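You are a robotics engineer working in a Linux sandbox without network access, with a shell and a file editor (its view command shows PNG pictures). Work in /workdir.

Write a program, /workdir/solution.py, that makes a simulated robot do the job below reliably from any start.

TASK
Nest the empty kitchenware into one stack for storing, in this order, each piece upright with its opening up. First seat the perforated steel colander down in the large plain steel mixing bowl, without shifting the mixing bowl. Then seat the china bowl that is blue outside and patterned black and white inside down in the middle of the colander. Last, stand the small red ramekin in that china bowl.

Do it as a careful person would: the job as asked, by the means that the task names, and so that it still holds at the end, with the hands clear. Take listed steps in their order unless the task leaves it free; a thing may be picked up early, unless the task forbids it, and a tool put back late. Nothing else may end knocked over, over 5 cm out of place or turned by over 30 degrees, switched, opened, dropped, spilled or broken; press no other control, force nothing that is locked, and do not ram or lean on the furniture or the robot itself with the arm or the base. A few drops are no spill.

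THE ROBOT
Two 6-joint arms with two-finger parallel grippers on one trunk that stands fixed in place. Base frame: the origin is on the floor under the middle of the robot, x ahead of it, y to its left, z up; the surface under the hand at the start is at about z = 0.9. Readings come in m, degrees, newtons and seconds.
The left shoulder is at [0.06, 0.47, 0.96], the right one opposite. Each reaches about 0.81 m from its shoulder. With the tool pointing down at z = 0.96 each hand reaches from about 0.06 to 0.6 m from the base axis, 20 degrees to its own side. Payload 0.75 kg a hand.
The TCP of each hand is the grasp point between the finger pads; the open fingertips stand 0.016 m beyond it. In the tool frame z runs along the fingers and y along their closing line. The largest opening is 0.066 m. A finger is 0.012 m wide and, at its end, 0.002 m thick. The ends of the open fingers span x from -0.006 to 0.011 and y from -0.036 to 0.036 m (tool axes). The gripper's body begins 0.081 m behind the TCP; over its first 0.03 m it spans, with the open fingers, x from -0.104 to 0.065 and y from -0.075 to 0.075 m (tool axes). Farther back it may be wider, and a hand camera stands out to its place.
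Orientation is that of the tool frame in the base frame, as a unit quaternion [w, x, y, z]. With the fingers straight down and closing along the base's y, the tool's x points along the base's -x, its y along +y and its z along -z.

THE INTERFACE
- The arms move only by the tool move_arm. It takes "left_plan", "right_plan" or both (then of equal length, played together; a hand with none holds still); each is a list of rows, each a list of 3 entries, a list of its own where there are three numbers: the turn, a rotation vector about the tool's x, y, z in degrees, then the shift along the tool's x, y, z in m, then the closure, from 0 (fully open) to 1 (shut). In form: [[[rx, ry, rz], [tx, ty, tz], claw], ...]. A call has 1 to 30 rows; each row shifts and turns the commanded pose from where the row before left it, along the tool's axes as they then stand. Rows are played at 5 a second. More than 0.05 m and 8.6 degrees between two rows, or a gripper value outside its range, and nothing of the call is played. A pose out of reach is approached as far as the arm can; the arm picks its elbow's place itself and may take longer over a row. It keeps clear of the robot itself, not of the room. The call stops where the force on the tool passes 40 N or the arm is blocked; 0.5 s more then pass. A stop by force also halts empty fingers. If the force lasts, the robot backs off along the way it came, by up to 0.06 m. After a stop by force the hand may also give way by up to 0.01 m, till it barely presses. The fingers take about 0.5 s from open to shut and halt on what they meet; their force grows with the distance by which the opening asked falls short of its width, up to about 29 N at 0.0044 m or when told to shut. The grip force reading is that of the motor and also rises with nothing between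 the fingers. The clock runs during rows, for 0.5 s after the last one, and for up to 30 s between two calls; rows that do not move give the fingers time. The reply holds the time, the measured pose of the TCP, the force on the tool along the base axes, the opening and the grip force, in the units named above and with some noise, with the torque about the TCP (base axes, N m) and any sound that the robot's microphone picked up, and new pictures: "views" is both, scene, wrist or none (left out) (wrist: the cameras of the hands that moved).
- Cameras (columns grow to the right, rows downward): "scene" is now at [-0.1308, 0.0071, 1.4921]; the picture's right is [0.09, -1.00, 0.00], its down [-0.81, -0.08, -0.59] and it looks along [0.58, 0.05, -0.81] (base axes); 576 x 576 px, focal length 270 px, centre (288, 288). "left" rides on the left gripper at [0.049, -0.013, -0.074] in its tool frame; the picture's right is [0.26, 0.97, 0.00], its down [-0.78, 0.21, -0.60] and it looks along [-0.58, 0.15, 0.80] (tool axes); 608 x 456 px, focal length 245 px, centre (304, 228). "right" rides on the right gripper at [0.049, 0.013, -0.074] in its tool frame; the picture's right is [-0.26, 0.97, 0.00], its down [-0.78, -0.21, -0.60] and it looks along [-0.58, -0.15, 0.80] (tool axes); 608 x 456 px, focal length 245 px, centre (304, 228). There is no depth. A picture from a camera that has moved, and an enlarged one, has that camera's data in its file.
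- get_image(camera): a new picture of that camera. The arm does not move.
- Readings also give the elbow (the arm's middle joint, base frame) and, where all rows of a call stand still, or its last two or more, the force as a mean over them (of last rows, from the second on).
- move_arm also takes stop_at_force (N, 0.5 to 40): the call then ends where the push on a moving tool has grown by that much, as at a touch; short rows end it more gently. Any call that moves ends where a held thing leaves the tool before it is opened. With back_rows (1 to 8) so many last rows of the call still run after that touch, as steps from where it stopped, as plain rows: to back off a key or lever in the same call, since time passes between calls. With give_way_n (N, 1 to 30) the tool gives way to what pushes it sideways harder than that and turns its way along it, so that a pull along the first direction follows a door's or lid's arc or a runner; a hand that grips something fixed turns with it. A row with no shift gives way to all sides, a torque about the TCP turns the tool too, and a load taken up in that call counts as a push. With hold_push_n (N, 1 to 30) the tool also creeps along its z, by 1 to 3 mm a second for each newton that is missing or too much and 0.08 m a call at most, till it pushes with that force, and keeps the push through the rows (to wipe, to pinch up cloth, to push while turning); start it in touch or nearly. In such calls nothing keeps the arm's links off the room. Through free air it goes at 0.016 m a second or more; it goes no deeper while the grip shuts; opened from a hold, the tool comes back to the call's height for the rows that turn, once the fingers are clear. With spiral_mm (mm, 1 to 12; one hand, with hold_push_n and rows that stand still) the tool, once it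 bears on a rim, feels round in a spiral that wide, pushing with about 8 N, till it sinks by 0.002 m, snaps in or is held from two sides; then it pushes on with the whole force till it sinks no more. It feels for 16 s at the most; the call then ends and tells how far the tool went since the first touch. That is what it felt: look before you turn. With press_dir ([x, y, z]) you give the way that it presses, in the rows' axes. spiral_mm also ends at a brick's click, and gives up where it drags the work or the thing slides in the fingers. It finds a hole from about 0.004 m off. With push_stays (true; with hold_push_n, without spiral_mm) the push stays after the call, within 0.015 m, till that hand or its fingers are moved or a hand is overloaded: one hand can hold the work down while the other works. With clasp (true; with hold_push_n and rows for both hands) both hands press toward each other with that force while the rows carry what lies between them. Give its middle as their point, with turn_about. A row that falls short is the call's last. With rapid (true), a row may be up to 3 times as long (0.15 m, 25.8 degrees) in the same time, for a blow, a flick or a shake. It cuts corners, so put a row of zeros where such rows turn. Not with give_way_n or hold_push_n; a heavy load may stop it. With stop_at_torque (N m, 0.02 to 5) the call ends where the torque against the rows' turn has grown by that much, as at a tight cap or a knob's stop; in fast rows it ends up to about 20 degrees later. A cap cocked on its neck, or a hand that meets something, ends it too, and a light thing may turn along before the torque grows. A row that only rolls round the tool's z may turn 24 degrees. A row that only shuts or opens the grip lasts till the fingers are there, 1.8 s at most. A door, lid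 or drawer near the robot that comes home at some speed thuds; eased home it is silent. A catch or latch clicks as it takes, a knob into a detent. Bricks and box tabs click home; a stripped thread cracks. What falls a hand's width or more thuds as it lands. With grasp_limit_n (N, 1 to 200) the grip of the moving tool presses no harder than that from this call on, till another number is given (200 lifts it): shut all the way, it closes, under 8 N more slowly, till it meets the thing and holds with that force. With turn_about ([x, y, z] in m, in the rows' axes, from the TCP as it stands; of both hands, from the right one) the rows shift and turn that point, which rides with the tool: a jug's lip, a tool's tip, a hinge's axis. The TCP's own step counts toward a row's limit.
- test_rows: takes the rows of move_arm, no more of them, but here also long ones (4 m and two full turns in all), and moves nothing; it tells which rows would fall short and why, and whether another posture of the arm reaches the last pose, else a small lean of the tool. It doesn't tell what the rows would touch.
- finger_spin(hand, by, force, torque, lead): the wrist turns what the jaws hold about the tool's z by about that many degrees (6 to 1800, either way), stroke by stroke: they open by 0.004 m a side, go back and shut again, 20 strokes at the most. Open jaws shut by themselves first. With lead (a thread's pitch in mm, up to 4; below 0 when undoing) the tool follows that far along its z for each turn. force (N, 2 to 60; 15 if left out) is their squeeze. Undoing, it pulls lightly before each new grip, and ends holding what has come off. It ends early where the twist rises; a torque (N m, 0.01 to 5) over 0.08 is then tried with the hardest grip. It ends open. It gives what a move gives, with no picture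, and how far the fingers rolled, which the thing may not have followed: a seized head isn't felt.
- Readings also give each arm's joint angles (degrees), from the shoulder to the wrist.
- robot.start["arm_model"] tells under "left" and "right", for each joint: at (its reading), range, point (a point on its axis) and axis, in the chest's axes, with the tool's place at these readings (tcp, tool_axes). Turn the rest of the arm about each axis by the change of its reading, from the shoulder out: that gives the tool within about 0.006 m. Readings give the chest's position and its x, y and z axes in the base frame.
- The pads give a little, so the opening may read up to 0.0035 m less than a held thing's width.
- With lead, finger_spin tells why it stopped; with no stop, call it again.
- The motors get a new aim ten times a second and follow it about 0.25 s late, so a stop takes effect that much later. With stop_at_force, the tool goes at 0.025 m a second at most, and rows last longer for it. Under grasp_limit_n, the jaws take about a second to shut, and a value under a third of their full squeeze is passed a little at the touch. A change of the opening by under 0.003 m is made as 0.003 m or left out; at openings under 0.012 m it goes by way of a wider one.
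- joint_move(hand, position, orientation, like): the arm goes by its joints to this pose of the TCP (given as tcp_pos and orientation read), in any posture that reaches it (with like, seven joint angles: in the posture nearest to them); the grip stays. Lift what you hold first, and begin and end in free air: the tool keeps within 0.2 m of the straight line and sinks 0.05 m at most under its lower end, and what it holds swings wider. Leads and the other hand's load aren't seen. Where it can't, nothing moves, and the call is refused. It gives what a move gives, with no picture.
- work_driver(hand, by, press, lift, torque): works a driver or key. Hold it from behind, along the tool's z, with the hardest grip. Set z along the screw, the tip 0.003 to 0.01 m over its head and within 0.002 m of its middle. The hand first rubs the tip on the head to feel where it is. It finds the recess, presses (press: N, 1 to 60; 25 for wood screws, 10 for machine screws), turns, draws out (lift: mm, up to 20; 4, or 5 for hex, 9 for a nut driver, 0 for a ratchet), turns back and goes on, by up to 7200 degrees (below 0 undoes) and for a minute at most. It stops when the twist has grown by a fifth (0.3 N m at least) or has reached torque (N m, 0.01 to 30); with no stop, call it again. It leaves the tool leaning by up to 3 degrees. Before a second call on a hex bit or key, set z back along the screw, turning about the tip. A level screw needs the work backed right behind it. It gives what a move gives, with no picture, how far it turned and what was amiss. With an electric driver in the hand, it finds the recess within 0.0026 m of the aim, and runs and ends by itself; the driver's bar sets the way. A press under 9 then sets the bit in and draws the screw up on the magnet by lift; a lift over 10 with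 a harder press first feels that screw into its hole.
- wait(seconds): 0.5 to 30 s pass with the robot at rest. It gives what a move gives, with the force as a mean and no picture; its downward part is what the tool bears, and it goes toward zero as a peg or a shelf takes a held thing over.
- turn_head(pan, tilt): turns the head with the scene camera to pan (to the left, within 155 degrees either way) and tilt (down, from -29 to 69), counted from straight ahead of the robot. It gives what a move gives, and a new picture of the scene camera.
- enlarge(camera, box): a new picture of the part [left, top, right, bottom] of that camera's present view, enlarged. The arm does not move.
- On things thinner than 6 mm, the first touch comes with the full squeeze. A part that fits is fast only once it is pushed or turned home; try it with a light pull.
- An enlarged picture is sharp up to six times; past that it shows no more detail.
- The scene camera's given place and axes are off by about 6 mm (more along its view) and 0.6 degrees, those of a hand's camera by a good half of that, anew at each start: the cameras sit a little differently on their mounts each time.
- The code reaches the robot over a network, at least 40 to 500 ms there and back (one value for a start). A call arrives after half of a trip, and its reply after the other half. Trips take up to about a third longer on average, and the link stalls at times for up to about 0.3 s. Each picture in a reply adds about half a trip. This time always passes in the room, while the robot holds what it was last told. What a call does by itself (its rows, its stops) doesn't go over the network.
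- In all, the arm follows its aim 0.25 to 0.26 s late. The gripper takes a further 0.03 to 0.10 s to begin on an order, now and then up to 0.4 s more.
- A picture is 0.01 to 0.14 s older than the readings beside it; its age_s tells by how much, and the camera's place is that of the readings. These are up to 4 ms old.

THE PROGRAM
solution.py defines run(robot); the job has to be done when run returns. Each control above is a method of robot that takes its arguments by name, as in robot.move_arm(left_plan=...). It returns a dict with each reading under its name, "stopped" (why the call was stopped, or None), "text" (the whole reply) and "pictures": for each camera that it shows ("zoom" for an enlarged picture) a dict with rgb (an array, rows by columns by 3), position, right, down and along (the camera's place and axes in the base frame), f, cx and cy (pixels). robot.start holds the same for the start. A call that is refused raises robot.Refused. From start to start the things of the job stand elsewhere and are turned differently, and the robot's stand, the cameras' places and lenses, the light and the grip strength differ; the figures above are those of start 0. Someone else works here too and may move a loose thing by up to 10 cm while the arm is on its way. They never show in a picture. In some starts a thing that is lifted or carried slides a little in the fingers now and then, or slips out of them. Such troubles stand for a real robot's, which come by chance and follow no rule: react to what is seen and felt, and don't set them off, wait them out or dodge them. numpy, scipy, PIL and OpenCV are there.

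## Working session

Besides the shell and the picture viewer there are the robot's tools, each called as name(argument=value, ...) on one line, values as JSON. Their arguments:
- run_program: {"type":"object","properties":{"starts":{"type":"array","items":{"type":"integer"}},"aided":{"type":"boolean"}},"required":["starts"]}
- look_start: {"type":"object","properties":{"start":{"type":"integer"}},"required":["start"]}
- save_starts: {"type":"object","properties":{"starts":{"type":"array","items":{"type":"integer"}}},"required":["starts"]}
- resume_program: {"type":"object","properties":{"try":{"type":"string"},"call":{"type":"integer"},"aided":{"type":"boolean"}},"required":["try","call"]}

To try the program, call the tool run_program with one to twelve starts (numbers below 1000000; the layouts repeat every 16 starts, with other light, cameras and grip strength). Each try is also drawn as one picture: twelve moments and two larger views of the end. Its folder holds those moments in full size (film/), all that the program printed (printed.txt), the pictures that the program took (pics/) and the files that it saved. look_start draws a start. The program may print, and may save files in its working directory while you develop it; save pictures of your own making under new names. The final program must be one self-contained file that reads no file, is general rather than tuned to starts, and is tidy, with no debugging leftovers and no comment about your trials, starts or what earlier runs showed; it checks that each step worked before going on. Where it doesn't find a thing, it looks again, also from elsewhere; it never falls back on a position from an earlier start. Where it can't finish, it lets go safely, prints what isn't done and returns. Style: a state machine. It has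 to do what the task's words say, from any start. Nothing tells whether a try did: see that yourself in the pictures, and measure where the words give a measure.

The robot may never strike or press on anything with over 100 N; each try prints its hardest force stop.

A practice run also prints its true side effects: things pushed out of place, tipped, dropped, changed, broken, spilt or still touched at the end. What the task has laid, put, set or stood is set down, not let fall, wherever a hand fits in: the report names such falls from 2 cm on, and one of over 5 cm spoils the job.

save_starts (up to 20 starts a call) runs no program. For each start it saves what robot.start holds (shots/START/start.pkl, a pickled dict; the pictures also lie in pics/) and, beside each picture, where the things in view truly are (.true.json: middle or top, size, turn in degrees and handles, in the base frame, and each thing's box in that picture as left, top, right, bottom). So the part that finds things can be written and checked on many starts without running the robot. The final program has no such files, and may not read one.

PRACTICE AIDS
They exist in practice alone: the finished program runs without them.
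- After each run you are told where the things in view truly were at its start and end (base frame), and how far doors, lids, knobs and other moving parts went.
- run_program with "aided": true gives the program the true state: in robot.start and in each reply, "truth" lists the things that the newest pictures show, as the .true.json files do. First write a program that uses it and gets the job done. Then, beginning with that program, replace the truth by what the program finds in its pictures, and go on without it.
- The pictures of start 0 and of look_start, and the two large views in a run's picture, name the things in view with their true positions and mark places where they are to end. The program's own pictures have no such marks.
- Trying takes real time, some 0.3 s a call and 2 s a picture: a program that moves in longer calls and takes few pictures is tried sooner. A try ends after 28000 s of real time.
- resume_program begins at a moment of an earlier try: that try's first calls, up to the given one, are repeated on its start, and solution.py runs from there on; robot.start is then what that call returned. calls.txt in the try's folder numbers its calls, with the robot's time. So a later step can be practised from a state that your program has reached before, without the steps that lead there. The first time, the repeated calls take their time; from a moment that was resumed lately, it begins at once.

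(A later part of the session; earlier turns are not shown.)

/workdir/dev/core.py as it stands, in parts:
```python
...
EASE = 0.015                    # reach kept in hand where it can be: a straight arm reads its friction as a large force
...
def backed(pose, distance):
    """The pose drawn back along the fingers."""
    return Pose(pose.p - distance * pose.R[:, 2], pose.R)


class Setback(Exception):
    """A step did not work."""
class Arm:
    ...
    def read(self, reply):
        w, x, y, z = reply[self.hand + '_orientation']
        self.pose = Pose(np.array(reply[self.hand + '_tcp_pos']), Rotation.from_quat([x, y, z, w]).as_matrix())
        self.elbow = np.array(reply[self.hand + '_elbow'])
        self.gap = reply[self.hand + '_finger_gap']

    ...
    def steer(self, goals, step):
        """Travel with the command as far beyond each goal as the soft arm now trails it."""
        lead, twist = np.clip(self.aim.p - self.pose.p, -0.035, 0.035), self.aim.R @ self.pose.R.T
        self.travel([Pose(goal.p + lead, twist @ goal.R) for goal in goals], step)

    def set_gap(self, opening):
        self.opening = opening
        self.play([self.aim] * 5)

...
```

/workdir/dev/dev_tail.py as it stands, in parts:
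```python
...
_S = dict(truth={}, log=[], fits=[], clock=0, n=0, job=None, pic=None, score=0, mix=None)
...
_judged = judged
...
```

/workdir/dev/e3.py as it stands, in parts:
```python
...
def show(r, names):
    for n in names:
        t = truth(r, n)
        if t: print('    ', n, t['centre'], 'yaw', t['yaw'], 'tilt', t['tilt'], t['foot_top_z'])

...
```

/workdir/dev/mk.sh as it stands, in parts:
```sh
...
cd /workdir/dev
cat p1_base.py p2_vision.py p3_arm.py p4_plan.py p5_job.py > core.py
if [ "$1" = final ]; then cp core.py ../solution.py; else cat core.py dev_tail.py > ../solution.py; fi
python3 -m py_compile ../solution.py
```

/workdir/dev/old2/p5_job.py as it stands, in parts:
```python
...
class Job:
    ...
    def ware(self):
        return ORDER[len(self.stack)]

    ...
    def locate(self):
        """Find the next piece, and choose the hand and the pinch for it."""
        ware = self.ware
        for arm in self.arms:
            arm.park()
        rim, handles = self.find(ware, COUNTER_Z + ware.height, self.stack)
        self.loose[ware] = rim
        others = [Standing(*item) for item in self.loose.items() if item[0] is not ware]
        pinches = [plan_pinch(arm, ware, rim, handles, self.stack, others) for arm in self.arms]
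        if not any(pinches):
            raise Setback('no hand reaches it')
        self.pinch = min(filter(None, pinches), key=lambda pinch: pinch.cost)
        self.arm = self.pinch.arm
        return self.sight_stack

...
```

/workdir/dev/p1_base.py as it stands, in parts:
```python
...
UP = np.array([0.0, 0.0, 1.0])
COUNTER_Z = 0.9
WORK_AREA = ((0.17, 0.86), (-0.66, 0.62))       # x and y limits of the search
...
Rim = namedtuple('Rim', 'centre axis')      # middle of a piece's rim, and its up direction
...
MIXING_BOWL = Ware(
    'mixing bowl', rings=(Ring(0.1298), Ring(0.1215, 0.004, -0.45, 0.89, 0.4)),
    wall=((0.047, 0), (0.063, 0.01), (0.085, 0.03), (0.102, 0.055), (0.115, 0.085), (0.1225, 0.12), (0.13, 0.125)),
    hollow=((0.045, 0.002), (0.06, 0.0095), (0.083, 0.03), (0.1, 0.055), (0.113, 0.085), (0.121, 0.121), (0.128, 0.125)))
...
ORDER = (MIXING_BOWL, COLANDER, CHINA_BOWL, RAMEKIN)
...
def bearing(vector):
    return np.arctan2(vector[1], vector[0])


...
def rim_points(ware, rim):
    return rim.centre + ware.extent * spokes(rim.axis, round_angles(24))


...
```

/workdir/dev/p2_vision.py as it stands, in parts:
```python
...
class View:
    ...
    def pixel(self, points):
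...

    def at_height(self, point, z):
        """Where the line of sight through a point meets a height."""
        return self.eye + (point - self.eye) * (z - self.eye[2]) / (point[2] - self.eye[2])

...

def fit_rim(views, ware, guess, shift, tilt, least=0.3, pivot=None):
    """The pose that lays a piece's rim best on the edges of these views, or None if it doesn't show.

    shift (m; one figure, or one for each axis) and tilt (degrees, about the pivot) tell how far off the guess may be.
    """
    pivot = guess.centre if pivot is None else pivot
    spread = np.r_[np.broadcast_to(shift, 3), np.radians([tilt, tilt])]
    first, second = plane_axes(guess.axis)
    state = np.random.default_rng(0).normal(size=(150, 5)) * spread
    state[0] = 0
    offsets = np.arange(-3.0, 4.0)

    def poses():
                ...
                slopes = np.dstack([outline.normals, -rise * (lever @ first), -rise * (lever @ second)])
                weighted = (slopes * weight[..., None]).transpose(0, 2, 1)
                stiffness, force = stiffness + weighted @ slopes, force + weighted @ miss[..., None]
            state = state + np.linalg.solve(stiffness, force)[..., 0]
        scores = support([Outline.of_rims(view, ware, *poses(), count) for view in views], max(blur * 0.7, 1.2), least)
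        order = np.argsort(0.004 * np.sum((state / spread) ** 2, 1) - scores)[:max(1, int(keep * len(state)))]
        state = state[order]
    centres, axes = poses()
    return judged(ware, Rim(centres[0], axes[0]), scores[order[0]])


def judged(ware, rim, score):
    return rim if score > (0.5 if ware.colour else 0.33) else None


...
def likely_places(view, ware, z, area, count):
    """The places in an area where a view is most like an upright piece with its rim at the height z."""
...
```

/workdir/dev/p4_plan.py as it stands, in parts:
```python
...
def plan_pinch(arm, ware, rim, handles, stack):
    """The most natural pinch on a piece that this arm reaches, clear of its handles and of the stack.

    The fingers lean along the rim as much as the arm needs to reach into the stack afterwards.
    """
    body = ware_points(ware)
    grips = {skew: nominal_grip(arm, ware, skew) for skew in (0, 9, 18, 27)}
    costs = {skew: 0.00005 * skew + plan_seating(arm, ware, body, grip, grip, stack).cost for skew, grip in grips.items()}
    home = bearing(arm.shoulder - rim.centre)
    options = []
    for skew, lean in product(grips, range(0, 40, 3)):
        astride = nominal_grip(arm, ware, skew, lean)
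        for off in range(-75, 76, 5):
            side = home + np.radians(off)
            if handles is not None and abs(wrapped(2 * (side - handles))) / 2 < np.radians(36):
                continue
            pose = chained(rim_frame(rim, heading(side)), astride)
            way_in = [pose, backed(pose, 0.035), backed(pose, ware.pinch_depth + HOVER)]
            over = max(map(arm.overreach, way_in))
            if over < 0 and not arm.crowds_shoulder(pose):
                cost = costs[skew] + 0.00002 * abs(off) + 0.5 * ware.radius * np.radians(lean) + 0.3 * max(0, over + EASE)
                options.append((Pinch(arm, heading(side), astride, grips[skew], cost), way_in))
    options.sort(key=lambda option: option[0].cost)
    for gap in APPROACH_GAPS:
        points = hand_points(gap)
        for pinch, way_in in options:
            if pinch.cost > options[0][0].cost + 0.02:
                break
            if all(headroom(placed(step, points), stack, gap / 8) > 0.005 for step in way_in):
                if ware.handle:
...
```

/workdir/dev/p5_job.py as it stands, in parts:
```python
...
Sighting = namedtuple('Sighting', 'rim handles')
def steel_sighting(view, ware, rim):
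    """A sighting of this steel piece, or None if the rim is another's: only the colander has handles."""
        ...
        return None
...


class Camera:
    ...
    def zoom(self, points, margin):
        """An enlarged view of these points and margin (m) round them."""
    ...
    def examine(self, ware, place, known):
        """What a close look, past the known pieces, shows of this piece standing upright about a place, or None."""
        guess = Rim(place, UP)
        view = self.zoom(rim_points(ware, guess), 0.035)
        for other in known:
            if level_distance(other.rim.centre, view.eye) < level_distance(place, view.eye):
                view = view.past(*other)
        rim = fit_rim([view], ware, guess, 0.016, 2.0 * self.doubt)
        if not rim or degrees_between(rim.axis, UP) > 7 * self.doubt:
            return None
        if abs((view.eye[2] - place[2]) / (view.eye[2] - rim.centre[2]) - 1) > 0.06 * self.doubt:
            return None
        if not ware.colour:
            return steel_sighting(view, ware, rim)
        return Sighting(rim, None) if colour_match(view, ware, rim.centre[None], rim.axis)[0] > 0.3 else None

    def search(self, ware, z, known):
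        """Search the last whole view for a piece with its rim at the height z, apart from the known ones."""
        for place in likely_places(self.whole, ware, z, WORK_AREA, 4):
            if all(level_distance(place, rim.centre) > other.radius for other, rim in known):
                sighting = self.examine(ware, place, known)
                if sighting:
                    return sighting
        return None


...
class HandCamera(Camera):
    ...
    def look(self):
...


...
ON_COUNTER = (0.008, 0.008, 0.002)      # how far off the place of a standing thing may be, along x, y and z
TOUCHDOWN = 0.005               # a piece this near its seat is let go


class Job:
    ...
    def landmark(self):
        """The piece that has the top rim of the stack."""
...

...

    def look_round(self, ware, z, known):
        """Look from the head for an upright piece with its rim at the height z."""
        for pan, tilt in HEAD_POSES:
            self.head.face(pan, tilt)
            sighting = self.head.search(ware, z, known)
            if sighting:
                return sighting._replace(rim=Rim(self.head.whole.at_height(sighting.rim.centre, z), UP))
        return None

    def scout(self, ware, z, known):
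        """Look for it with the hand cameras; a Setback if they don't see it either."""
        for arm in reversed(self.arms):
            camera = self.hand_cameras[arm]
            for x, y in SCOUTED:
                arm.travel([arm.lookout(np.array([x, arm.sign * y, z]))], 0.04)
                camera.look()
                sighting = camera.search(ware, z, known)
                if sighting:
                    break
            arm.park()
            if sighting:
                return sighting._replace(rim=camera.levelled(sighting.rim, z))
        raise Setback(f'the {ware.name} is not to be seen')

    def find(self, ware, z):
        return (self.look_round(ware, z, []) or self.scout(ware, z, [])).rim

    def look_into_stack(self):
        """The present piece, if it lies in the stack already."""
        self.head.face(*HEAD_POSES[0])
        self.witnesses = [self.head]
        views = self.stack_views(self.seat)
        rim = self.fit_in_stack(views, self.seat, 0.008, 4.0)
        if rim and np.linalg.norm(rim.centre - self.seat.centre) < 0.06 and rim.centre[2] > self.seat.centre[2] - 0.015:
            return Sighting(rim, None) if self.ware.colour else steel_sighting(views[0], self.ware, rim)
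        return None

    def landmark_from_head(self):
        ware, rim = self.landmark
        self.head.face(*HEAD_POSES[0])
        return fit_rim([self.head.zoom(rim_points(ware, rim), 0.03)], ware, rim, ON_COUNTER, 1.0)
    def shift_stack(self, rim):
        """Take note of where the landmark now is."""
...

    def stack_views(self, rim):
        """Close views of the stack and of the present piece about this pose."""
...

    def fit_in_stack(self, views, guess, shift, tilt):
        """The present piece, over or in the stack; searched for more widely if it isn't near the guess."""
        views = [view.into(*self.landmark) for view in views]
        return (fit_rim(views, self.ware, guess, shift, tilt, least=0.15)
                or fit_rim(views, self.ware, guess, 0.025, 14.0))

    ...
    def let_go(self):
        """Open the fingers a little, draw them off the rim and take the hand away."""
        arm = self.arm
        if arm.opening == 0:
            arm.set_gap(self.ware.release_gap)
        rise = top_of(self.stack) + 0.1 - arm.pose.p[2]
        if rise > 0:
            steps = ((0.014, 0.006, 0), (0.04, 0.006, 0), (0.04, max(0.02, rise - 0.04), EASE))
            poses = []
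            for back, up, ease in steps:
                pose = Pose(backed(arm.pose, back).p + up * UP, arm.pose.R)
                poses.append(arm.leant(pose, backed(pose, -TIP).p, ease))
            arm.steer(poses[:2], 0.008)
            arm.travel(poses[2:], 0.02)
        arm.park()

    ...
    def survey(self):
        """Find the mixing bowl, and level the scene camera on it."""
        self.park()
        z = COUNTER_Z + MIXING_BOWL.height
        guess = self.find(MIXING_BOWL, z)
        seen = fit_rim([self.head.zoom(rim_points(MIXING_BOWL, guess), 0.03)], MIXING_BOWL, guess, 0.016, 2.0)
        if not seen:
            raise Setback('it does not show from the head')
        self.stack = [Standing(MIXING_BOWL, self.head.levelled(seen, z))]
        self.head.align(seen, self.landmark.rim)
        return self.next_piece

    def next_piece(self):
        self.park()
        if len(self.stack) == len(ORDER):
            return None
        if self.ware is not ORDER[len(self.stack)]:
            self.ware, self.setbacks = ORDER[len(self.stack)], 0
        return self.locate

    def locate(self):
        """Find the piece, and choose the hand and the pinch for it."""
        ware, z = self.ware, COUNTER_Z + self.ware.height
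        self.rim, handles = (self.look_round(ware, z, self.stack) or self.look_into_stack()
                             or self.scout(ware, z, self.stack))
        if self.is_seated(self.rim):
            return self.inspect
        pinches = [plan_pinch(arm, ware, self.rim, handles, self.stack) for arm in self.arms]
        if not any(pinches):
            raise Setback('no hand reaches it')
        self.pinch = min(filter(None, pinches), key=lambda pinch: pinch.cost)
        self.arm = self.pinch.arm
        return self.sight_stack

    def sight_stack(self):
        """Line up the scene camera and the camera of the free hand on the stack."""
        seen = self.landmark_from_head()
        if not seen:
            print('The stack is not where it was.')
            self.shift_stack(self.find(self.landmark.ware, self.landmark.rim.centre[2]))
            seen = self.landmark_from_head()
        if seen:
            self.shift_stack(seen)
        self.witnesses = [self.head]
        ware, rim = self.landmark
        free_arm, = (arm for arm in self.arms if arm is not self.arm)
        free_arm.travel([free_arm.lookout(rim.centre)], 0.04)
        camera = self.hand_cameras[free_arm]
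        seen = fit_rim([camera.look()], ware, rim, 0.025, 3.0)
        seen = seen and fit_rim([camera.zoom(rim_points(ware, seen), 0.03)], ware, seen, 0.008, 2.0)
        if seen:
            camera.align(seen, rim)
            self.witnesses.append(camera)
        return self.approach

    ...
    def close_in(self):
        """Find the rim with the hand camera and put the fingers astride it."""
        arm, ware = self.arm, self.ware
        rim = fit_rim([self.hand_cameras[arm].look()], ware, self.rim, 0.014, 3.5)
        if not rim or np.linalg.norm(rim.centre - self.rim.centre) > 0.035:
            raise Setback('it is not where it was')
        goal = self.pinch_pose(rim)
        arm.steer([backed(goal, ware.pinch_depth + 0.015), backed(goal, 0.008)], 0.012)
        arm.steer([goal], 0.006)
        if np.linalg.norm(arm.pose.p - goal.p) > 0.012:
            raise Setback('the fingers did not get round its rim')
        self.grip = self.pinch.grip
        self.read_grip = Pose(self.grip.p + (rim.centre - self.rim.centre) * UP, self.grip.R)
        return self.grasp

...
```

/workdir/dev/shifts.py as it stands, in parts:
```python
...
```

```bash
cd /workdir/dev && time python3 t22.py; cat fv.py
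```

```text
colander absent 0 0.56/0.2 0.60/0.2 0.58/0.3 0.55/0.2 0.66/0.2 0.49/0.2 0.59/0.2 0.57/0.2 0.55/0.2 0.54/0.2 0.57/0.2 0.49/0.2 0.51/0.2 0.71/0.2 0.51/0.2 0.49/0.2 0.53/0.2 0.51/0.1 0.51/0.1 0.55/0.2
colander absent 1 0.57/0.2 0.61/0.2 0.58/0.2 0.65/0.2 0.67/0.2 0.52/0.2 0.62/0.2 0.58/0.2 0.70/0.1 0.63/0.1 0.57/0.2 0.58/0.2 0.57/0.3 0.59/0.2 0.53/0.2 0.59/0.3 0.62/0.1 0.64/0.2 0.60/0.2 0.70/0.2
colander there 0 0.78/0.8 0.75/0.9 0.81/0.9 0.77/0.9 0.76/0.8 0.72/0.8 0.73/0.9 0.80/0.8 0.78/0.9 0.77/0.9 0.78/0.8 0.78/0.8 0.80/0.9 0.76/0.8 0.80/0.9 0.77/0.9 0.75/0.8 0.74/0.8 0.79/0.8
colander there 1 0.78/0.8 0.75/0.9 0.81/0.9 0.77/0.9 0.76/0.8 0.72/0.8 0.72/0.9 0.80/0.9 0.78/0.9 0.77/0.9 0.78/0.8 0.78/0.8 0.80/0.9 0.76/0.8 0.80/0.9 0.77/0.9 0.75/0.8 0.74/0.8 0.80/0.8
china bowl absent 0 0.42/0.0 0.36/0.0 0.43/0.0 0.37/0.0 0.41/0.0 0.36/0.0 0.44/0.0 0.41/0.0 0.40/0.0 0.41/0.0 0.42/0.0 0.37/0.0 0.39/0.0 0.40/0.0 0.32/0.0 0.40/0.0 0.41/0.0 0.46/0.0 0.44/0.0
china bowl absent 1 0.54x/0.0 0.49/0.0 0.62x/0.0 0.50x/0.0 0.49/0.0 0.44/0.0 0.48x/0.0 0.55x/0.0 0.48x/0.0 0.55x/0.0 0.56x/0.0 0.50x/0.0 0.48x/0.0 0.56x/0.0 0.48/0.0 0.46/0.0 0.51x/0.0 0.51/0.0 0.48/0.0
china bowl there 0 0.99/0.0 1.00/0.0 1.00/0.0 0.99/0.0 1.00/0.0 0.99/0.0 1.00/0.0 0.99/0.0 1.00/0.0 1.00/0.0 1.00/0.0 1.00/0.0 0.99/0.0 1.00/0.0 1.00/0.0 1.00/0.0 1.00/0.0 1.00/0.0 0.99/0.0
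china bowl there 1 0.99/0.0 1.00/0.0 1.00/0.0 0.99/0.0 1.00/0.0 0.99/0.0 1.00/0.0 0.99/0.0 1.00/0.0 1.00/0.0 1.00/0.0 1.00/0.0 0.99/0.0 1.00/0.0 1.00/0.0 1.00/0.0 1.00/0.0 1.00/0.0 1.00/0.0
ramekin absent 0 0.01/0.0 0.01/0.0 0.33x/0.0 0.21x/0.0 0.29x/0.0 0.26x/0.0 0.09/0.0 0.34x/0.0 0.33x/0.0 0.33x/0.0 0.39x/0.0 0.28x/0.0 0.31x/0.0 0.38x/0.0 0.36x/0.0 0.25x/0.0 0.29x/0.0 0.37x/0.0 0.33x/0.0
ramekin absent 1 0.37x/0.0 0.30x/0.0 0.34x/0.0 0.35x/0.0 0.37x/0.0 0.37x/0.0 0.39/0.0 0.34x/0.0 0.33/0.0 0.34x/0.0 0.39x/0.0 0.36x/0.0 0.31x/0.0 0.37x/0.0 0.36x/0.0 0.32x/0.0 0.36x/0.0 0.36x/0.0 0.34x/0.0
ramekin there 0 0.97/0.0 0.99/0.0 0.90/0.6 0.99/0.3 0.97/0.2 0.98/0.3 0.94/0.0 0.90/0.1 0.95/0.3 0.97/0.3 0.93/0.2 0.92/0.7 0.95/0.7 0.95/0.5 0.99/0.5 0.92/0.3 0.99/0.1 0.92/0.7
ramekin there 1 0.97/0.0 0.99/0.0 0.90/0.5 0.99/0.2 0.97/0.2 0.98/0.3 0.94/0.0 0.90/0.2 0.94/0.3 0.97/0.3 0.93/0.3 0.93/0.8 0.94/0.8 0.94/0.4 0.99/0.5 0.91/0.3 0.99/0.1 0.91/0.6
"""fv.py RUN_START cols scale n1 n2 ...: overlays of the fits made at these calls"""
from tools import *
import glob, core
from core import *
WN={w.name:w for w in ORDER}
def rundir(r):
    a,b=r.split('_'); return f'/workdir/runs/{int(a):03d}_start{b}'
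def getlog(r): return pickle.load(open(rundir(r)+'/log.pkl','rb'))
def picfile(r,log,n):
    d=log['log'][n]; cam=list(d['cams'])[0]
    k=sum(len(x['cams']) for x in log['log'][1:n])
    files=sorted(f for f in glob.glob(rundir(r)+'/pics/*.png') if '/000_' not in f)
    assert files[k].endswith(cam+'.png'),(files[k],cam)
    return files[k],cam
def view_of(r,log,f,k=0):
    d=f['views'][k]
    fn,cam=picfile(r,log,d['n'])
    pic=dict(log['log'][d['n']]['cams'][cam]); pic['rgb']=np.asarray(Image.open(fn).convert('RGB'))
    v=View(pic); v.axes=d['axes']; v.eye=d['eye']
    v.free=np.unpackbits(d['free'])[:v.free.size].reshape(v.free.shape).astype(np.float32)
    return v
def views_of(r,log,f): return [view_of(r,log,f,k) for k in range(len(f['views']))]
def over(v,w,rim,s=1,col=(0,255,0),im=None):
    if im is None:
        im=(255*(v.rgb/255)**.6).astype(np.uint8).copy()
        e=cv2.morphologyEx(v.free,cv2.MORPH_GRADIENT,np.ones((2,2)))>0; im[e]=(255,0,255)
        im=cv2.resize(im,None,fx=s,fy=s,interpolation=cv2.INTER_CUBIC)
    o=Outline.of_rims(v,w,rim.centre[None],rim.axis[None],120)
    draw(im,o.pixels[0][o.seen[0]]+.5,col,s); return im
if __name__=='__main__':
    ims=[]; s=float(sys.argv[2])
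    for a in sys.argv[3:]:
        r,ns=a.split(':'); log=getlog(r)
        for n in ns.split(','):
            fs=[f for f in log['fits'] if f['n']==int(n)]
            for k in range(len(fs[0]['views'])):
                v=view_of(r,log,fs[0],k); im=None
                for f,col in zip(fs,[(0,255,0),(255,255,0),(0,255,255),(255,0,0)]*3): im=over(v,WN[f['ware']],Rim(*f['rim']),s,col,im)
                ims.append(im)
    mont(ims,'/workdir/pics/a.png',int(sys.argv[1]))
real	0m12.878s
user	0m24.136s
sys	0m0.989s
```

```bash
cd /workdir/dev && python3 shifts.py 8 9; python3 rel.py col 8 9; cat rel.py | head -30
```

```text
start16 9: rel-col#44 [-1  2] low-chi#75 [4 6]
start18 3: low-chi#66 [2 2]
start20 1: 
start22 3: low-chi#83 [2 1]
start23 2: 
start28 2: rel-col#38 [-2  2]
start30 3: 
start31 0: low-chi#67 [0 3] rel-chi#73 [ 0 -2]
start17 0: 
start19 7: rel-col#39 [-6  5] low-chi#70 [2 0]
start21 3: rel-col#39 [ 1 -2]
start24 1: 
start25 1: low-col#30 [ 1 -4] rel-col#36 [-1  4] low-chi#64 [1 2]
start26 2: rel-col#41 [-1  3]
start27 1: 
start29 0: 
start34 0: 
start38 1: 
start46 7: rel-col#38 [-5  4] low-chi#69 [2 2]
start54 2: low-col#33 [ 2 -4] rel-col#39 [-4  2]
8_start16 col t 6 | h -0,  0 p  5, -8 t 2 m  2 t1 | h -0, 36 p  4, -8 t 5 m  2 t0 | h  9, 84 p  4, -9 t 3 m  2 t0
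8_start18 col t 5 | h  0, -0 p  7, -6 t 3 m  1 t0 | h  3, 42 p  7, -6 t 3 m  1 t0 | h 10, 88 p  7, -6 t 3 m  1 t0
8_start20 col t 5 | h  0,  3 p  4,-10 t 3 m  0 t0 | h  5, 40 p  4,-10 t 3 m  0 t0 | h 11, 73 p  4,-10 t 3 m  0 t0
8_start22 col t 3 | h  0, -1 p  4, -4 t 2 m  1 t0 | h  5, 36 p  4, -4 t 2 m  1 t0 | h  9, 61 p  4, -4 t 2 m  1 t0
8_start23 col t 5 | h  0, -2 p  6,-12 t 3 m  1 t0 | h  2, 23 p  5,-11 t 5 m  1 t0 | h  6, 61 p  6,-12 t 3 m  1 t0
8_start28 col t 5 | h -2, -0 p  3, -7 t 2 m  1 t0 | h  4, 39 p  4, -8 t 3 m  3 t0 | h  2, 70 p  4, -8 t 3 m  3 t0
8_start30 col t 5 | h  0,  0 p  6,-11 t 3 m  1 t0 | h  2, 28 p  6,-11 t 3 m  1 t0 | h  6, 60 p  6,-11 t 3 m  1 t0
8_start31 col t 5 | h -1, -0 p  5, -9 t 3 m  0 t0 | h  3, 46 p  5, -9 t 3 m -1 t0 | h  5, 72 p  5, -9 t 3 m -1 t0
9_start19 col t 3 | h -0,  0 p 11, -2 t 2 m  7 t2 | h  8, 43 p 11, -4 t 4 m  7 t0 | h  5, 79 p 11, -4 t 3 m  7 t0
9_start21 col t 5 | h -1,  4 p  3,-20 t 3 m -2 t0 | h  6, 47 p  3,-20 t 3 m -2 t0 | h  6, 76 p  3,-20 t 3 m -2 t0
9_start24 col t 3 | h -1, -0 p  9,-14 t 2 m  1 t0 | h  7, 45 p  9,-14 t 3 m  1 t0 | h  3, 71 p  9,-14 t 3 m  1 t0
9_start25 col t 6 | h  0,  0 p  5, -3 t 3 m  4 t0 | h  6, 42 p  5, -3 t 3 m  4 t0 | h  8, 84 p  5, -3 t 3 m  4 t0
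9_start26 col t 4 | h -1, -0 p  7, -4 t 2 m  2 t1 | h  6, 51 p  7, -5 t 3 m  3 t0 | h  4, 76 p  7, -5 t 3 m  3 t0
9_start27 col t 6 | h  0,  5 p  4, -6 t 3 m  1 t0 | h  5, 51 p  4, -6 t 3 m  1 t0 | h  7, 90 p  4, -6 t 3 m  1 t0
9_start29 col t 6 | h -0,  2 p  5,-14 t 3 m  1 t0 | h  6, 46 p  5,-14 t 3 m  1 t0 | h  7, 75 p  5,-14 t 3 m  1 t0
9_start34 col t 4 | h  0, -0 p  4, -4 t 3 m  1 t0 | h  7, 47 p  4, -4 t 3 m  1 t0 | h 10, 82 p  4, -4 t 3 m  1 t0
9_start38 col t 4 | h  0, -0 p  3, -8 t 3 m -1 t0 | h  3, 29 p  3, -8 t 3 m -1 t0 | h  6, 59 p  3, -8 t 3 m -1 t0
9_start46 col t 4 | h -2, -1 p  7, -4 t 1 m  4 t2 | h  7, 37 p  9, -5 t 3 m  6 t0 | h  4, 73 p  9, -5 t 3 m  6 t0
9_start54 col t 4 | h -1, -0 p  6, -2 t 2 m  4 t1 | h  7, 30 p  6, -3 t 3 m  4 t0 | h  3, 70 p  6, -3 t 3 m  4 t0
"""true poses round each release"""
import sys, glob, pickle, re, numpy as np
np.set_printoptions(precision=0,suppress=True)
N={'col':'colander','chi':'serving bowl','ram':'ramekin'}; M='steel mixing bowl'
for a in sys.argv[2:]:
  for d in sorted(glob.glob(f'/workdir/runs/{int(a):03d}_start*'),key=lambda s:int(s.split('start')[1])):
    L=pickle.load(open(d+'/log.pkl','rb'))['log']; txt=open(d+'/dev.txt').read().split('\n')
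    for i,l in enumerate(txt):
        if l.startswith('== release') and l.split()[2][:3] in sys.argv[1]:
            k=N[l.split()[2][:3]]; ns=[]
            for m in txt[i+1:]:
                if m.startswith('== inspect') or m.startswith('== recover'): break
                g=re.match(r'   #(\d+) [lr] t=',m)
                if g: ns.append(int(g.group(1)))
            h='left' if 'left_plan' in L[ns[0]]['kw'] else 'right'
            n0=max(n for n in range(ns[0]) if L[n]['call']=='move_arm')
            def T(n,k):
                t=[t for t in L[n].get('truth') or [] if t['name']==k]; return t[0] if t else None
            p0=np.array(L[n0][h+'_tcp_pos']); c0=np.array(T(n0,k)['centre']); m0=np.array(T(n0,M)['centre']) if T(n0,M) else np.zeros(3)
            u=p0-c0; u[2]=0; u/=np.linalg.norm(u); s=f"{d[-9:]:>9} {k[:3]} t{T(n0,k)['tilt']:2d}"
            for n in ns[:-1]:
                t,m=T(n,k),T(n,M); dp=np.array(L[n][h+'_tcp_pos'])-p0
                s+=f" | h{dp@u*1e3:3.0f},{dp[2]*1e3:3.0f}"
                if t: dc=np.array(t['centre'])-c0; s+=f" p{dc@u*1e3:3.0f},{dc[2]*1e3:3.0f} t{t['tilt']:2d}"
                if m: s+=f" m{(np.array(m['centre'])-m0)@u*1e3:3.0f} t{m['tilt']}"
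            print(s)
```

```bash
cd /workdir/dev && python3 t20.py col 9; cat t20.py; grep -n -A22 "== lower colander" ../runs/009_start19/dev.txt | tail -8; sed -n '/== lower colander/,/== locate china/p' ../runs/009_start19/dev.txt | tail -22 | cut -c1-210
```

```text
start17  
start19  t5> 0 r -3 z 66 m  0 | t5> 5 r  2 z 30 m  0 | t5> 5 r -0 z 16 m  0 | t5> 3 r -2 z  6 m  0
start21  t6> 5 r  1 z 73 m  0 | t6> 6 r -0 z 40 m  0 | t6> 4 r -2 z 24 m  0 | t6> 5 r  0 z 22 m  0
start24  t6> 3 r -2 z 73 m  0 | t6> 6 r  2 z 43 m  0 | t6> 6 r  0 z 27 m  0 | t6> 3 r -4 z 16 m -1
start25  t5> 4 r  1 z 71 m  0 | t5> 7 r  2 z 25 m  0 | t5> 6 r  9 z  5 m -4
start26  t5> 4 r -2 z 34 m  0 | t5> 4 r -1 z 25 m  0 | t5> 5 r -0 z 17 m  0 | t5> 4 r  1 z  7 m -1
start27  t5> 4 r -3 z 73 m  0 | t5> 7 r  2 z 21 m  0 | t5> 6 r  4 z  8 m -1
start29  t5> 5 r -0 z 66 m  0 | t5> 6 r  3 z 16 m -1
start34  t5> 5 r -1 z 72 m  0 | t5> 6 r  3 z 15 m  0 | t5> 4 r  0 z  7 m  0
start38  t5> 4 r -2 z 39 m  0 | t5> 5 r  0 z 21 m  0 | t5> 4 r -1 z 14 m  0 | t5> 4 r  1 z 10 m  0
start46  t4> 1 r -7 z 72 m  0 | t5> 4 r -1 z 36 m  0 | t5> 5 r  3 z 17 m  0 | t5> 4 r  1 z  7 m  0
start54  t5> 2 r -4 z 68 m  0 | t5> 5 r  2 z 32 m  0 | t5> 5 r  1 z 21 m  0 | t5> 4 r  6 z  5 m -4
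import sys, glob, pickle, re, numpy as np
np.set_printoptions(precision=0,suppress=True)
M='steel mixing bowl'
for a in sys.argv[2:]:
  for d in sorted(glob.glob(f'/workdir/runs/{int(a):03d}_start*'),key=lambda s:int(s.split('start')[1])):
    L=pickle.load(open(d+'/log.pkl','rb'))['log']; cur=''; out=[]; m0=None
    for l in open(d+'/dev.txt'):
        if l.startswith('=='): cur=l.split()[1][:3]+'-'+l.split()[2][:3]
        if cur!='low-'+sys.argv[1]: continue
        m=re.match(r'   #(\d+) ([lr]) t=',l)
        if m: n=int(m.group(1)); h={'l':'left','r':'right'}[m.group(2)]
        m=re.match(r'   #(\d+) fit',l)
        if m: k=int(m.group(1))
        m=re.search(r'tip (-?\d+) foot \[(.*?)\] now \[(.*?)\]',l)
        if m:
            T={t['name']:t for t in L[k]['truth']}; c=np.array(T[M]['centre'])
            if m0 is None: m0=c; out.append(None); continue
            u=np.array(L[n][h+'_tcp_pos'])-c; u[2]=0; u/=np.linalg.norm(u)
            goal,now=(np.array(m.group(i).split(),float) for i in(2,3))
            t=T[{'chi':'serving bowl','col':'colander'}[sys.argv[1]]]
            out.append(f"t{m.group(1)}>{t['tilt']:2d} r{(goal+now)@u:3.0f} z{(goal+now)[2]:3.0f} m{(c-m0)@u*1e3:3.0f}")
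    print(f"{d.split('/')[-1][4:]:8}",' | '.join(o for o in out[-4:] if o))
46-      plan_seating side 0 tip 5 foot [-1.   1.7  4.8] now [ 2.  -1.1 11.4] grip [r 107 d 26 [16. -2.]] read [r 108 d 41 [19.  2.]]
47-   #32 l t=38.8 p=[ 332.8   -4.9 1020.3] lag=[  0.6  -1.2 -16.7] F=20 gap=3.2 over=-27 
48-   #33 fit col sr s=0.76 move=[-0.5  1.6  5.7] axis=[ 1.6 -2.4] err=[-5.3 -3.  -0. ] true=[391. -93. 978.] tilt 3
49-   #33 fit mix sr s=0.50 move=[ 0.9  0.3 -0.5] axis=[-0.5  0.1] err=[-4.9 -2.5  0. ] true=[390. -89. 962.] tilt 0
50-      plan_seating side 0 tip 5 foot [-1.   1.7  4.1] now [ 1.4 -3.4  1.9] grip [r 106 d 26 [13. -2.]] read [r 107 d 41 [16.  2.]]
51-== release colander t=38.8
52-   #35 l t=41.4 p=[ 333.7   -4.7 1020.7] lag=[  1.5  -1.  -16.3] F=7 gap=33.5 over=-27 
53-   #36 l t=43.5 p=[ 326.6    0.9 1063.6] lag=[  0.3  -2.8 -18.3] F=8 gap=34.2 over=-12 
   #26 l t=34.1 p=[ 334.1   -3.2 1047.1] lag=[ -0.5   0.7 -10.1] F=27 gap=3.6 over=-16 
   #27 fit col sr s=0.73 move=[-0.6  0.3  0.7] axis=[ 2.5 -4.4] err=[-5.4 -2.4 -0.8] true=[ 392.  -91. 1002.] tilt 5
   #27 fit mix sr s=0.53 move=[ 0.7  0.2 -0.5] axis=[-0.3 -0. ] err=[-5.3 -2.5 -0. ] true=[390. -89. 962.] tilt 0
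      plan_seating side 0 tip 5 foot [-1.   1.7  5.2] now [ 1.2  1.3 24.3] grip [r 107 d 26 [16. -2.]] read [r 108 d 41 [19.  2.]]
   #29 l t=36.6 p=[ 334.8   -5.3 1034. ] lag=[ 1.1 -0.4 -9.4] F=11 gap=3.6 over=-23 
   #30 fit col sr s=0.75 move=[-0.1 -0.1 -0.1] axis=[ 2.5 -4.2] err=[-5.6 -2.7 -1. ] true=[393. -93. 989.] tilt 5
   #30 fit mix sr s=0.54 move=[ 0.9  0.3 -0.9] axis=[-0.3 -0.1] err=[-5.1 -2.2 -0.3] true=[390. -89. 962.] tilt 0
      plan_seating side 0 tip 5 foot [-1.   1.7  4.8] now [ 2.  -1.1 11.4] grip [r 107 d 26 [16. -2.]] read [r 108 d 41 [19.  2.]]
   #32 l t=38.8 p=[ 332.8   -4.9 1020.3] lag=[  0.6  -1.2 -16.7] F=20 gap=3.2 over=-27 
   #33 fit col sr s=0.76 move=[-0.5  1.6  5.7] axis=[ 1.6 -2.4] err=[-5.3 -3.  -0. ] true=[391. -93. 978.] tilt 3
   #33 fit mix sr s=0.50 move=[ 0.9  0.3 -0.5] axis=[-0.5  0.1] err=[-4.9 -2.5  0. ] true=[390. -89. 962.] tilt 0
      plan_seating side 0 tip 5 foot [-1.   1.7  4.1] now [ 1.4 -3.4  1.9] grip [r 106 d 26 [13. -2.]] read [r 107 d 41 [16.  2.]]
== release colander t=38.8
   #35 l t=41.4 p=[ 333.7   -4.7 1020.7] lag=[  1.5  -1.  -16.3] F=7 gap=33.5 over=-27 
   #36 l t=43.5 p=[ 326.6    0.9 1063.6] lag=[  0.3  -2.8 -18.3] F=8 gap=34.2 over=-12 
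   #37 l t=45.1 p=[ 328.9   -1.  1099.6] lag=[  2.4  -6.  -23.4] F=8 gap=34.2 over=-16 
   #38 l t=48.5 p=[ 303.4  468.6 1153.5] lag=[ 3.4 -1.6 -6.4] F=6 gap=34.2 over=-123 
== inspect colander t=48.5
   #39 fit col sr s=0.78 move=[-2.   3.6  1.9] axis=[ 3.2 -0.8] err=[-5.8 -3.2  0. ] true=[384. -84. 974.] tilt 3
   #39 fit mix sr s=0.57 move=[-5.2  5.  -1.5] axis=[-0.3  0.2] err=[-5.2 -2.8 -1. ] true=[384. -84. 962.] tilt 0
   #41 r t=51.8 p=[ 298.1 -471.2 1164.1] lag=[-1.9 -1.4  4.2] F=9 gap=65.9 over=-123 
== locate china bowl t=51.8
```

```bash
cd /workdir/dev && grep -n "release_gap=\|release=" old*/p1_base.py | cut -c1-160; ls /workdir/runs | awk -F_ '{print $1}' | uniq -c; grep -l "release_gap" /workdir/runs/00[1-9]_start*/*.py 2>/dev/null | head -3; ls /workdir/runs/009_start19
```

```text
old3/p1_base.py:74:    pinch_depth=0.026, pinch_lean=14, thickness=0.002, release_gap=0.034,
old3/p1_base.py:80:    pinch_depth=0.026, pinch_lean=16, thickness=0.004, release_gap=0.014, colour='blue')
old3/p1_base.py:85:    pinch_depth=0.018, pinch_lean=4, thickness=0.005, release_gap=0.024, colour='red')
old4/p1_base.py:74:    pinch_depth=0.026, pinch_lean=14, thickness=0.002, release_gap=0.034,
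old4/p1_base.py:80:    pinch_depth=0.026, pinch_lean=16, thickness=0.004, release_gap=0.014, colour='blue')
old4/p1_base.py:85:    pinch_depth=0.018, pinch_lean=4, thickness=0.005, release_gap=0.018, colour='red')
      1 002
      1 003
      1 004
      2 005
      3 006
     12 007
      8 008
     12 009
/workdir/runs/008_start16/solution.py
/workdir/runs/008_start18/solution.py
/workdir/runs/008_start20/solution.py
calls.txt
dev.txt
film
film.png
log.pkl
pics
printed.txt
solution.py
```

```bash
cd /workdir/runs && for d in 002* 003* 004* 005_start* 006_start*; do echo $d $(grep -n -i "release_gap=\|release_gap =" $d/solution.py | cut -c1-140 | head -2); done; grep -n "lip\|release" 002*/solution.py | head -20
```

```text
002_start0
003_start14
004_start7
005_start0 505:RELEASE_GAP = 0.014
005_start2 505:RELEASE_GAP = 0.014
006_start0 554:RELEASE_GAP = 0.014
006_start2 554:RELEASE_GAP = 0.014
006_start7 554:RELEASE_GAP = 0.014
```

```bash
cd /workdir/dev && python3 - <<'E'
import re
def sub(fn,a,b,c=1):
    s=open(fn).read(); assert s.count(a)>=1,(fn,a); assert c!=1 or s.count(a)==1,(fn,a,s.count(a)); open(fn,'w').write(s.replace(a,b))
# vision
sub('p2_vision.py','''def fit_rim(views, ware, guess, shift, tilt, least=0.3, pivot=None):
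    """The pose that lays a piece's rim best on the edges of these views, or None if it doesn't show.

    shift (m; one figure, or one for each axis) and tilt (degrees, about the pivot) tell how far off the guess may be.
    """''','''def fit_rim(views, ware, guess, shift, tilt, least=0.3, pivot=None, strict=False):
    """The pose that lays a piece's rim best on the edges of these views, or None if it doesn't show.

    shift (m; one figure, or one for each axis) and tilt (degrees, about the pivot) tell how far off
    the guess may be. A strict fit asks for more of the rim: it is to tell whether the piece is there.
    """''')
sub('p2_vision.py','''    return judged(ware, Rim(centres[0], axes[0]), scores[order[0]])


def judged(ware, rim, score):
    return rim if score > (0.5 if ware.colour else 0.33) else None
''','''    return judged(ware, Rim(centres[0], axes[0]), scores[order[0]], strict)


def judged(ware, rim, score, strict):
    """The rim, if enough of it lies on edges; a steel one is partly lost in what it mirrors."""
    enough = (0.5 if ware.colour else 0.33) + 0.13 * strict
    return rim if score > enough else None
''')
sub('p2_vision.py','''    def at_height(self, point, z):''','''    def frames(self, points):
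        """Whether all these points lie within the picture."""
        pixels = self.pixel(points)
        return bool(np.all((pixels > 0) & (pixels < self.free.shape[::-1])))

    def at_height(self, point, z):''')
sub('dev_tail.py','''def judged(ware, rim, score):
    _S['score'] = score; _S['rim'] = rim
    return _judged(ware, rim, score)''','''def judged(ware, rim, score, strict):
    _S['score'] = score; _S['rim'] = rim
    return _judged(ware, rim, score, strict)''')
# plan
sub('p4_plan.py','''    The fingers lean along the rim as much as the arm needs to reach into the stack afterwards.
    """''','''    The fingers lean along the rim as much as the arm needs to reach into the stack afterwards.
    A piece that is lost swings down toward its pinch, so that is turned from the counter's front edge.
    """''')
sub('p4_plan.py','''    home = bearing(arm.shoulder - rim.centre)
    options = []''','''    home = bearing(arm.shoulder - rim.centre)
    safe_x = min(rim.centre[0], stack[0].rim.centre[0])
    options = []''')
sub('p4_plan.py','np.radians(36)','np.radians(29)')
sub('p4_plan.py','''                cost = costs[skew] + 0.00002 * abs(off) + 0.5 * ware.radius * np.radians(lean) + 0.3 * max(0, over + EASE)
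''','''                landing_x = rim.centre[0] + 2 * ware.radius * np.cos(side)
                cost = (costs[skew] + 0.00002 * abs(off) + 0.5 * ware.radius * np.radians(lean)
                        + 0.3 * max(0, over + EASE) + 0.05 * max(0, safe_x - landing_x))
''')
# job
f='p5_job.py'
sub(f,'''        guess = Rim(place, UP)
        view = self.zoom(rim_points(ware, guess), 0.035)''','''        guess = Rim(place, UP)
        if not self.whole.frames(rim_points(ware, guess)):
            return None
        view = self.zoom(rim_points(ware, guess), 0.035)''')
sub(f,"rim = fit_rim([view], ware, guess, 0.016, 2.0 * self.doubt)","rim = fit_rim([view], ware, guess, 0.016, 2.0 * self.doubt, strict=True)")
sub(f,'''    def search(self, ware, z, known):
        """Search the last whole view for a piece with its rim at the height z, apart from the known ones."""
        for place in likely_places(self.whole, ware, z, WORK_AREA, 4):''','''    def search(self, ware, z, area, known):
        """Search the last whole view for a piece with its rim at the height z, apart from the known ones."""
        for place in likely_places(self.whole, ware, z, area, 4):''')
sub(f,'''    def look_round(self, ware, z, known):''','''    def look_round(self, ware, z, area, known):''')
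sub(f,"self.head.search(ware, z, known)","self.head.search(ware, z, area, known)")
sub(f,"def scout(self, ware, z, known):","def scout(self, ware, z, area, known):")
sub(f,"camera.search(ware, z, known)","camera.search(ware, z, area, known)")
sub(f,'''    def find(self, ware, z):
        return (self.look_round(ware, z, []) or self.scout(ware, z, [])).rim
''','''    def find(self, ware, z, last, known=()):
        """A sighting of an upright piece: anywhere, or near where it was last seen."""
        area = area_round(last.centre) if last else WORK_AREA
        return self.look_round(ware, z, area, known) or self.scout(ware, z, area, known)
''')
sub(f,'''        self.witnesses = [self.head]
        views = self.stack_views(self.seat)
        rim = self.fit_in_stack(views, self.seat, 0.008, 4.0)
        if rim and np.linalg.norm(rim.centre - self.seat.centre) < 0.06 and rim.centre[2] > self.seat.centre[2] - 0.015:
            return Sighting(rim, None) if self.ware.colour else steel_sighting(views[0], self.ware, rim)
        return None
''','''        self.witnesses = [self.head]
        return self.sighting_in_stack(self.stack_views(self.seat))

    def sighting_in_stack(self, views):
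        seat = self.seat
        rim = self.fit_in_stack(views, seat, 0.008, 4.0, strict=True)
        if not rim or np.linalg.norm(rim.centre - seat.centre) > 0.06 or rim.centre[2] < seat.centre[2] - 0.015:
            return None
        return Sighting(rim, None) if self.ware.colour else steel_sighting(views[0], self.ware, rim)
''')
sub(f,'''    def fit_in_stack(self, views, guess, shift, tilt):''','''    def fit_in_stack(self, views, guess, shift, tilt, strict=False):''')
sub(f,'''        return (fit_rim(views, self.ware, guess, shift, tilt, least=0.15)
                or fit_rim(views, self.ware, guess, 0.025, 14.0))''','''        return (fit_rim(views, self.ware, guess, shift, tilt, least=0.15, strict=strict)
                or fit_rim(views, self.ware, guess, 0.025, 14.0, strict=strict))''')
sub(f,"guess = self.find(MIXING_BOWL, z)","guess = self.find(MIXING_BOWL, z, None).rim")
sub(f,"self.ware, self.setbacks = ORDER[len(self.stack)], 0","self.ware, self.rim, self.setbacks = ORDER[len(self.stack)], None, 0")
sub(f,'''        ware, z = self.ware, COUNTER_Z + self.ware.height
        self.rim, handles = (self.look_round(ware, z, self.stack) or self.look_into_stack()
                             or self.scout(ware, z, self.stack))
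''','''        ware = self.ware
        sighting = self.rim and self.look_into_stack()
        self.rim, handles = sighting or self.find(ware, COUNTER_Z + ware.height, self.rim, self.stack)
''')
sub(f,'''            self.shift_stack(self.find(self.landmark.ware, self.landmark.rim.centre[2]))''','''            ware, last = self.landmark
            self.shift_stack(self.find(ware, last.centre[2], last).rim)''')
sub(f,"rim = fit_rim([self.hand_cameras[arm].look()], ware, self.rim, 0.014, 3.5)","rim = fit_rim([self.hand_cameras[arm].look()], ware, self.rim, 0.014, 3.5, strict=True)")
sub(f,'''        rim = self.fit_in_stack(views, self.seat, 0.008, 4.0)
        if not rim:
            raise Setback('it does not show in the stack')
        before = self.landmark.rim''','''        sighting = self.sighting_in_stack(views)
        if not sighting:
            raise Setback('it does not show in the stack')
        rim, before = sighting.rim, self.landmark.rim''')
sub(f,'''        if arm.opening == 0:
            arm.set_gap(self.ware.release_gap)
''','''        if arm.opening == 0:
            arm.set_gap(min(self.ware.release_gap, LOOSE_GAP))
            if self.ware.release_gap > LOOSE_GAP:
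                arm.steer([backed(arm.pose, 0.008)], 0.004)
                arm.set_gap(self.ware.release_gap)
''')
sub(f,'''TOUCHDOWN = 0.005               # a piece this near its seat is let go
''','''TOUCHDOWN = 0.005               # a piece this near its seat is let go
LOOSE_GAP = 0.022               # the fingers open no wider before they have begun to rise out of the stack
''')
open('/tmp/x','w')
E
grep -n "area_round\|Sighting =" p5_job.py
```

```text
8:Sighting = namedtuple('Sighting', 'rim handles')
185:        area = area_round(last.centre) if last else WORK_AREA
```

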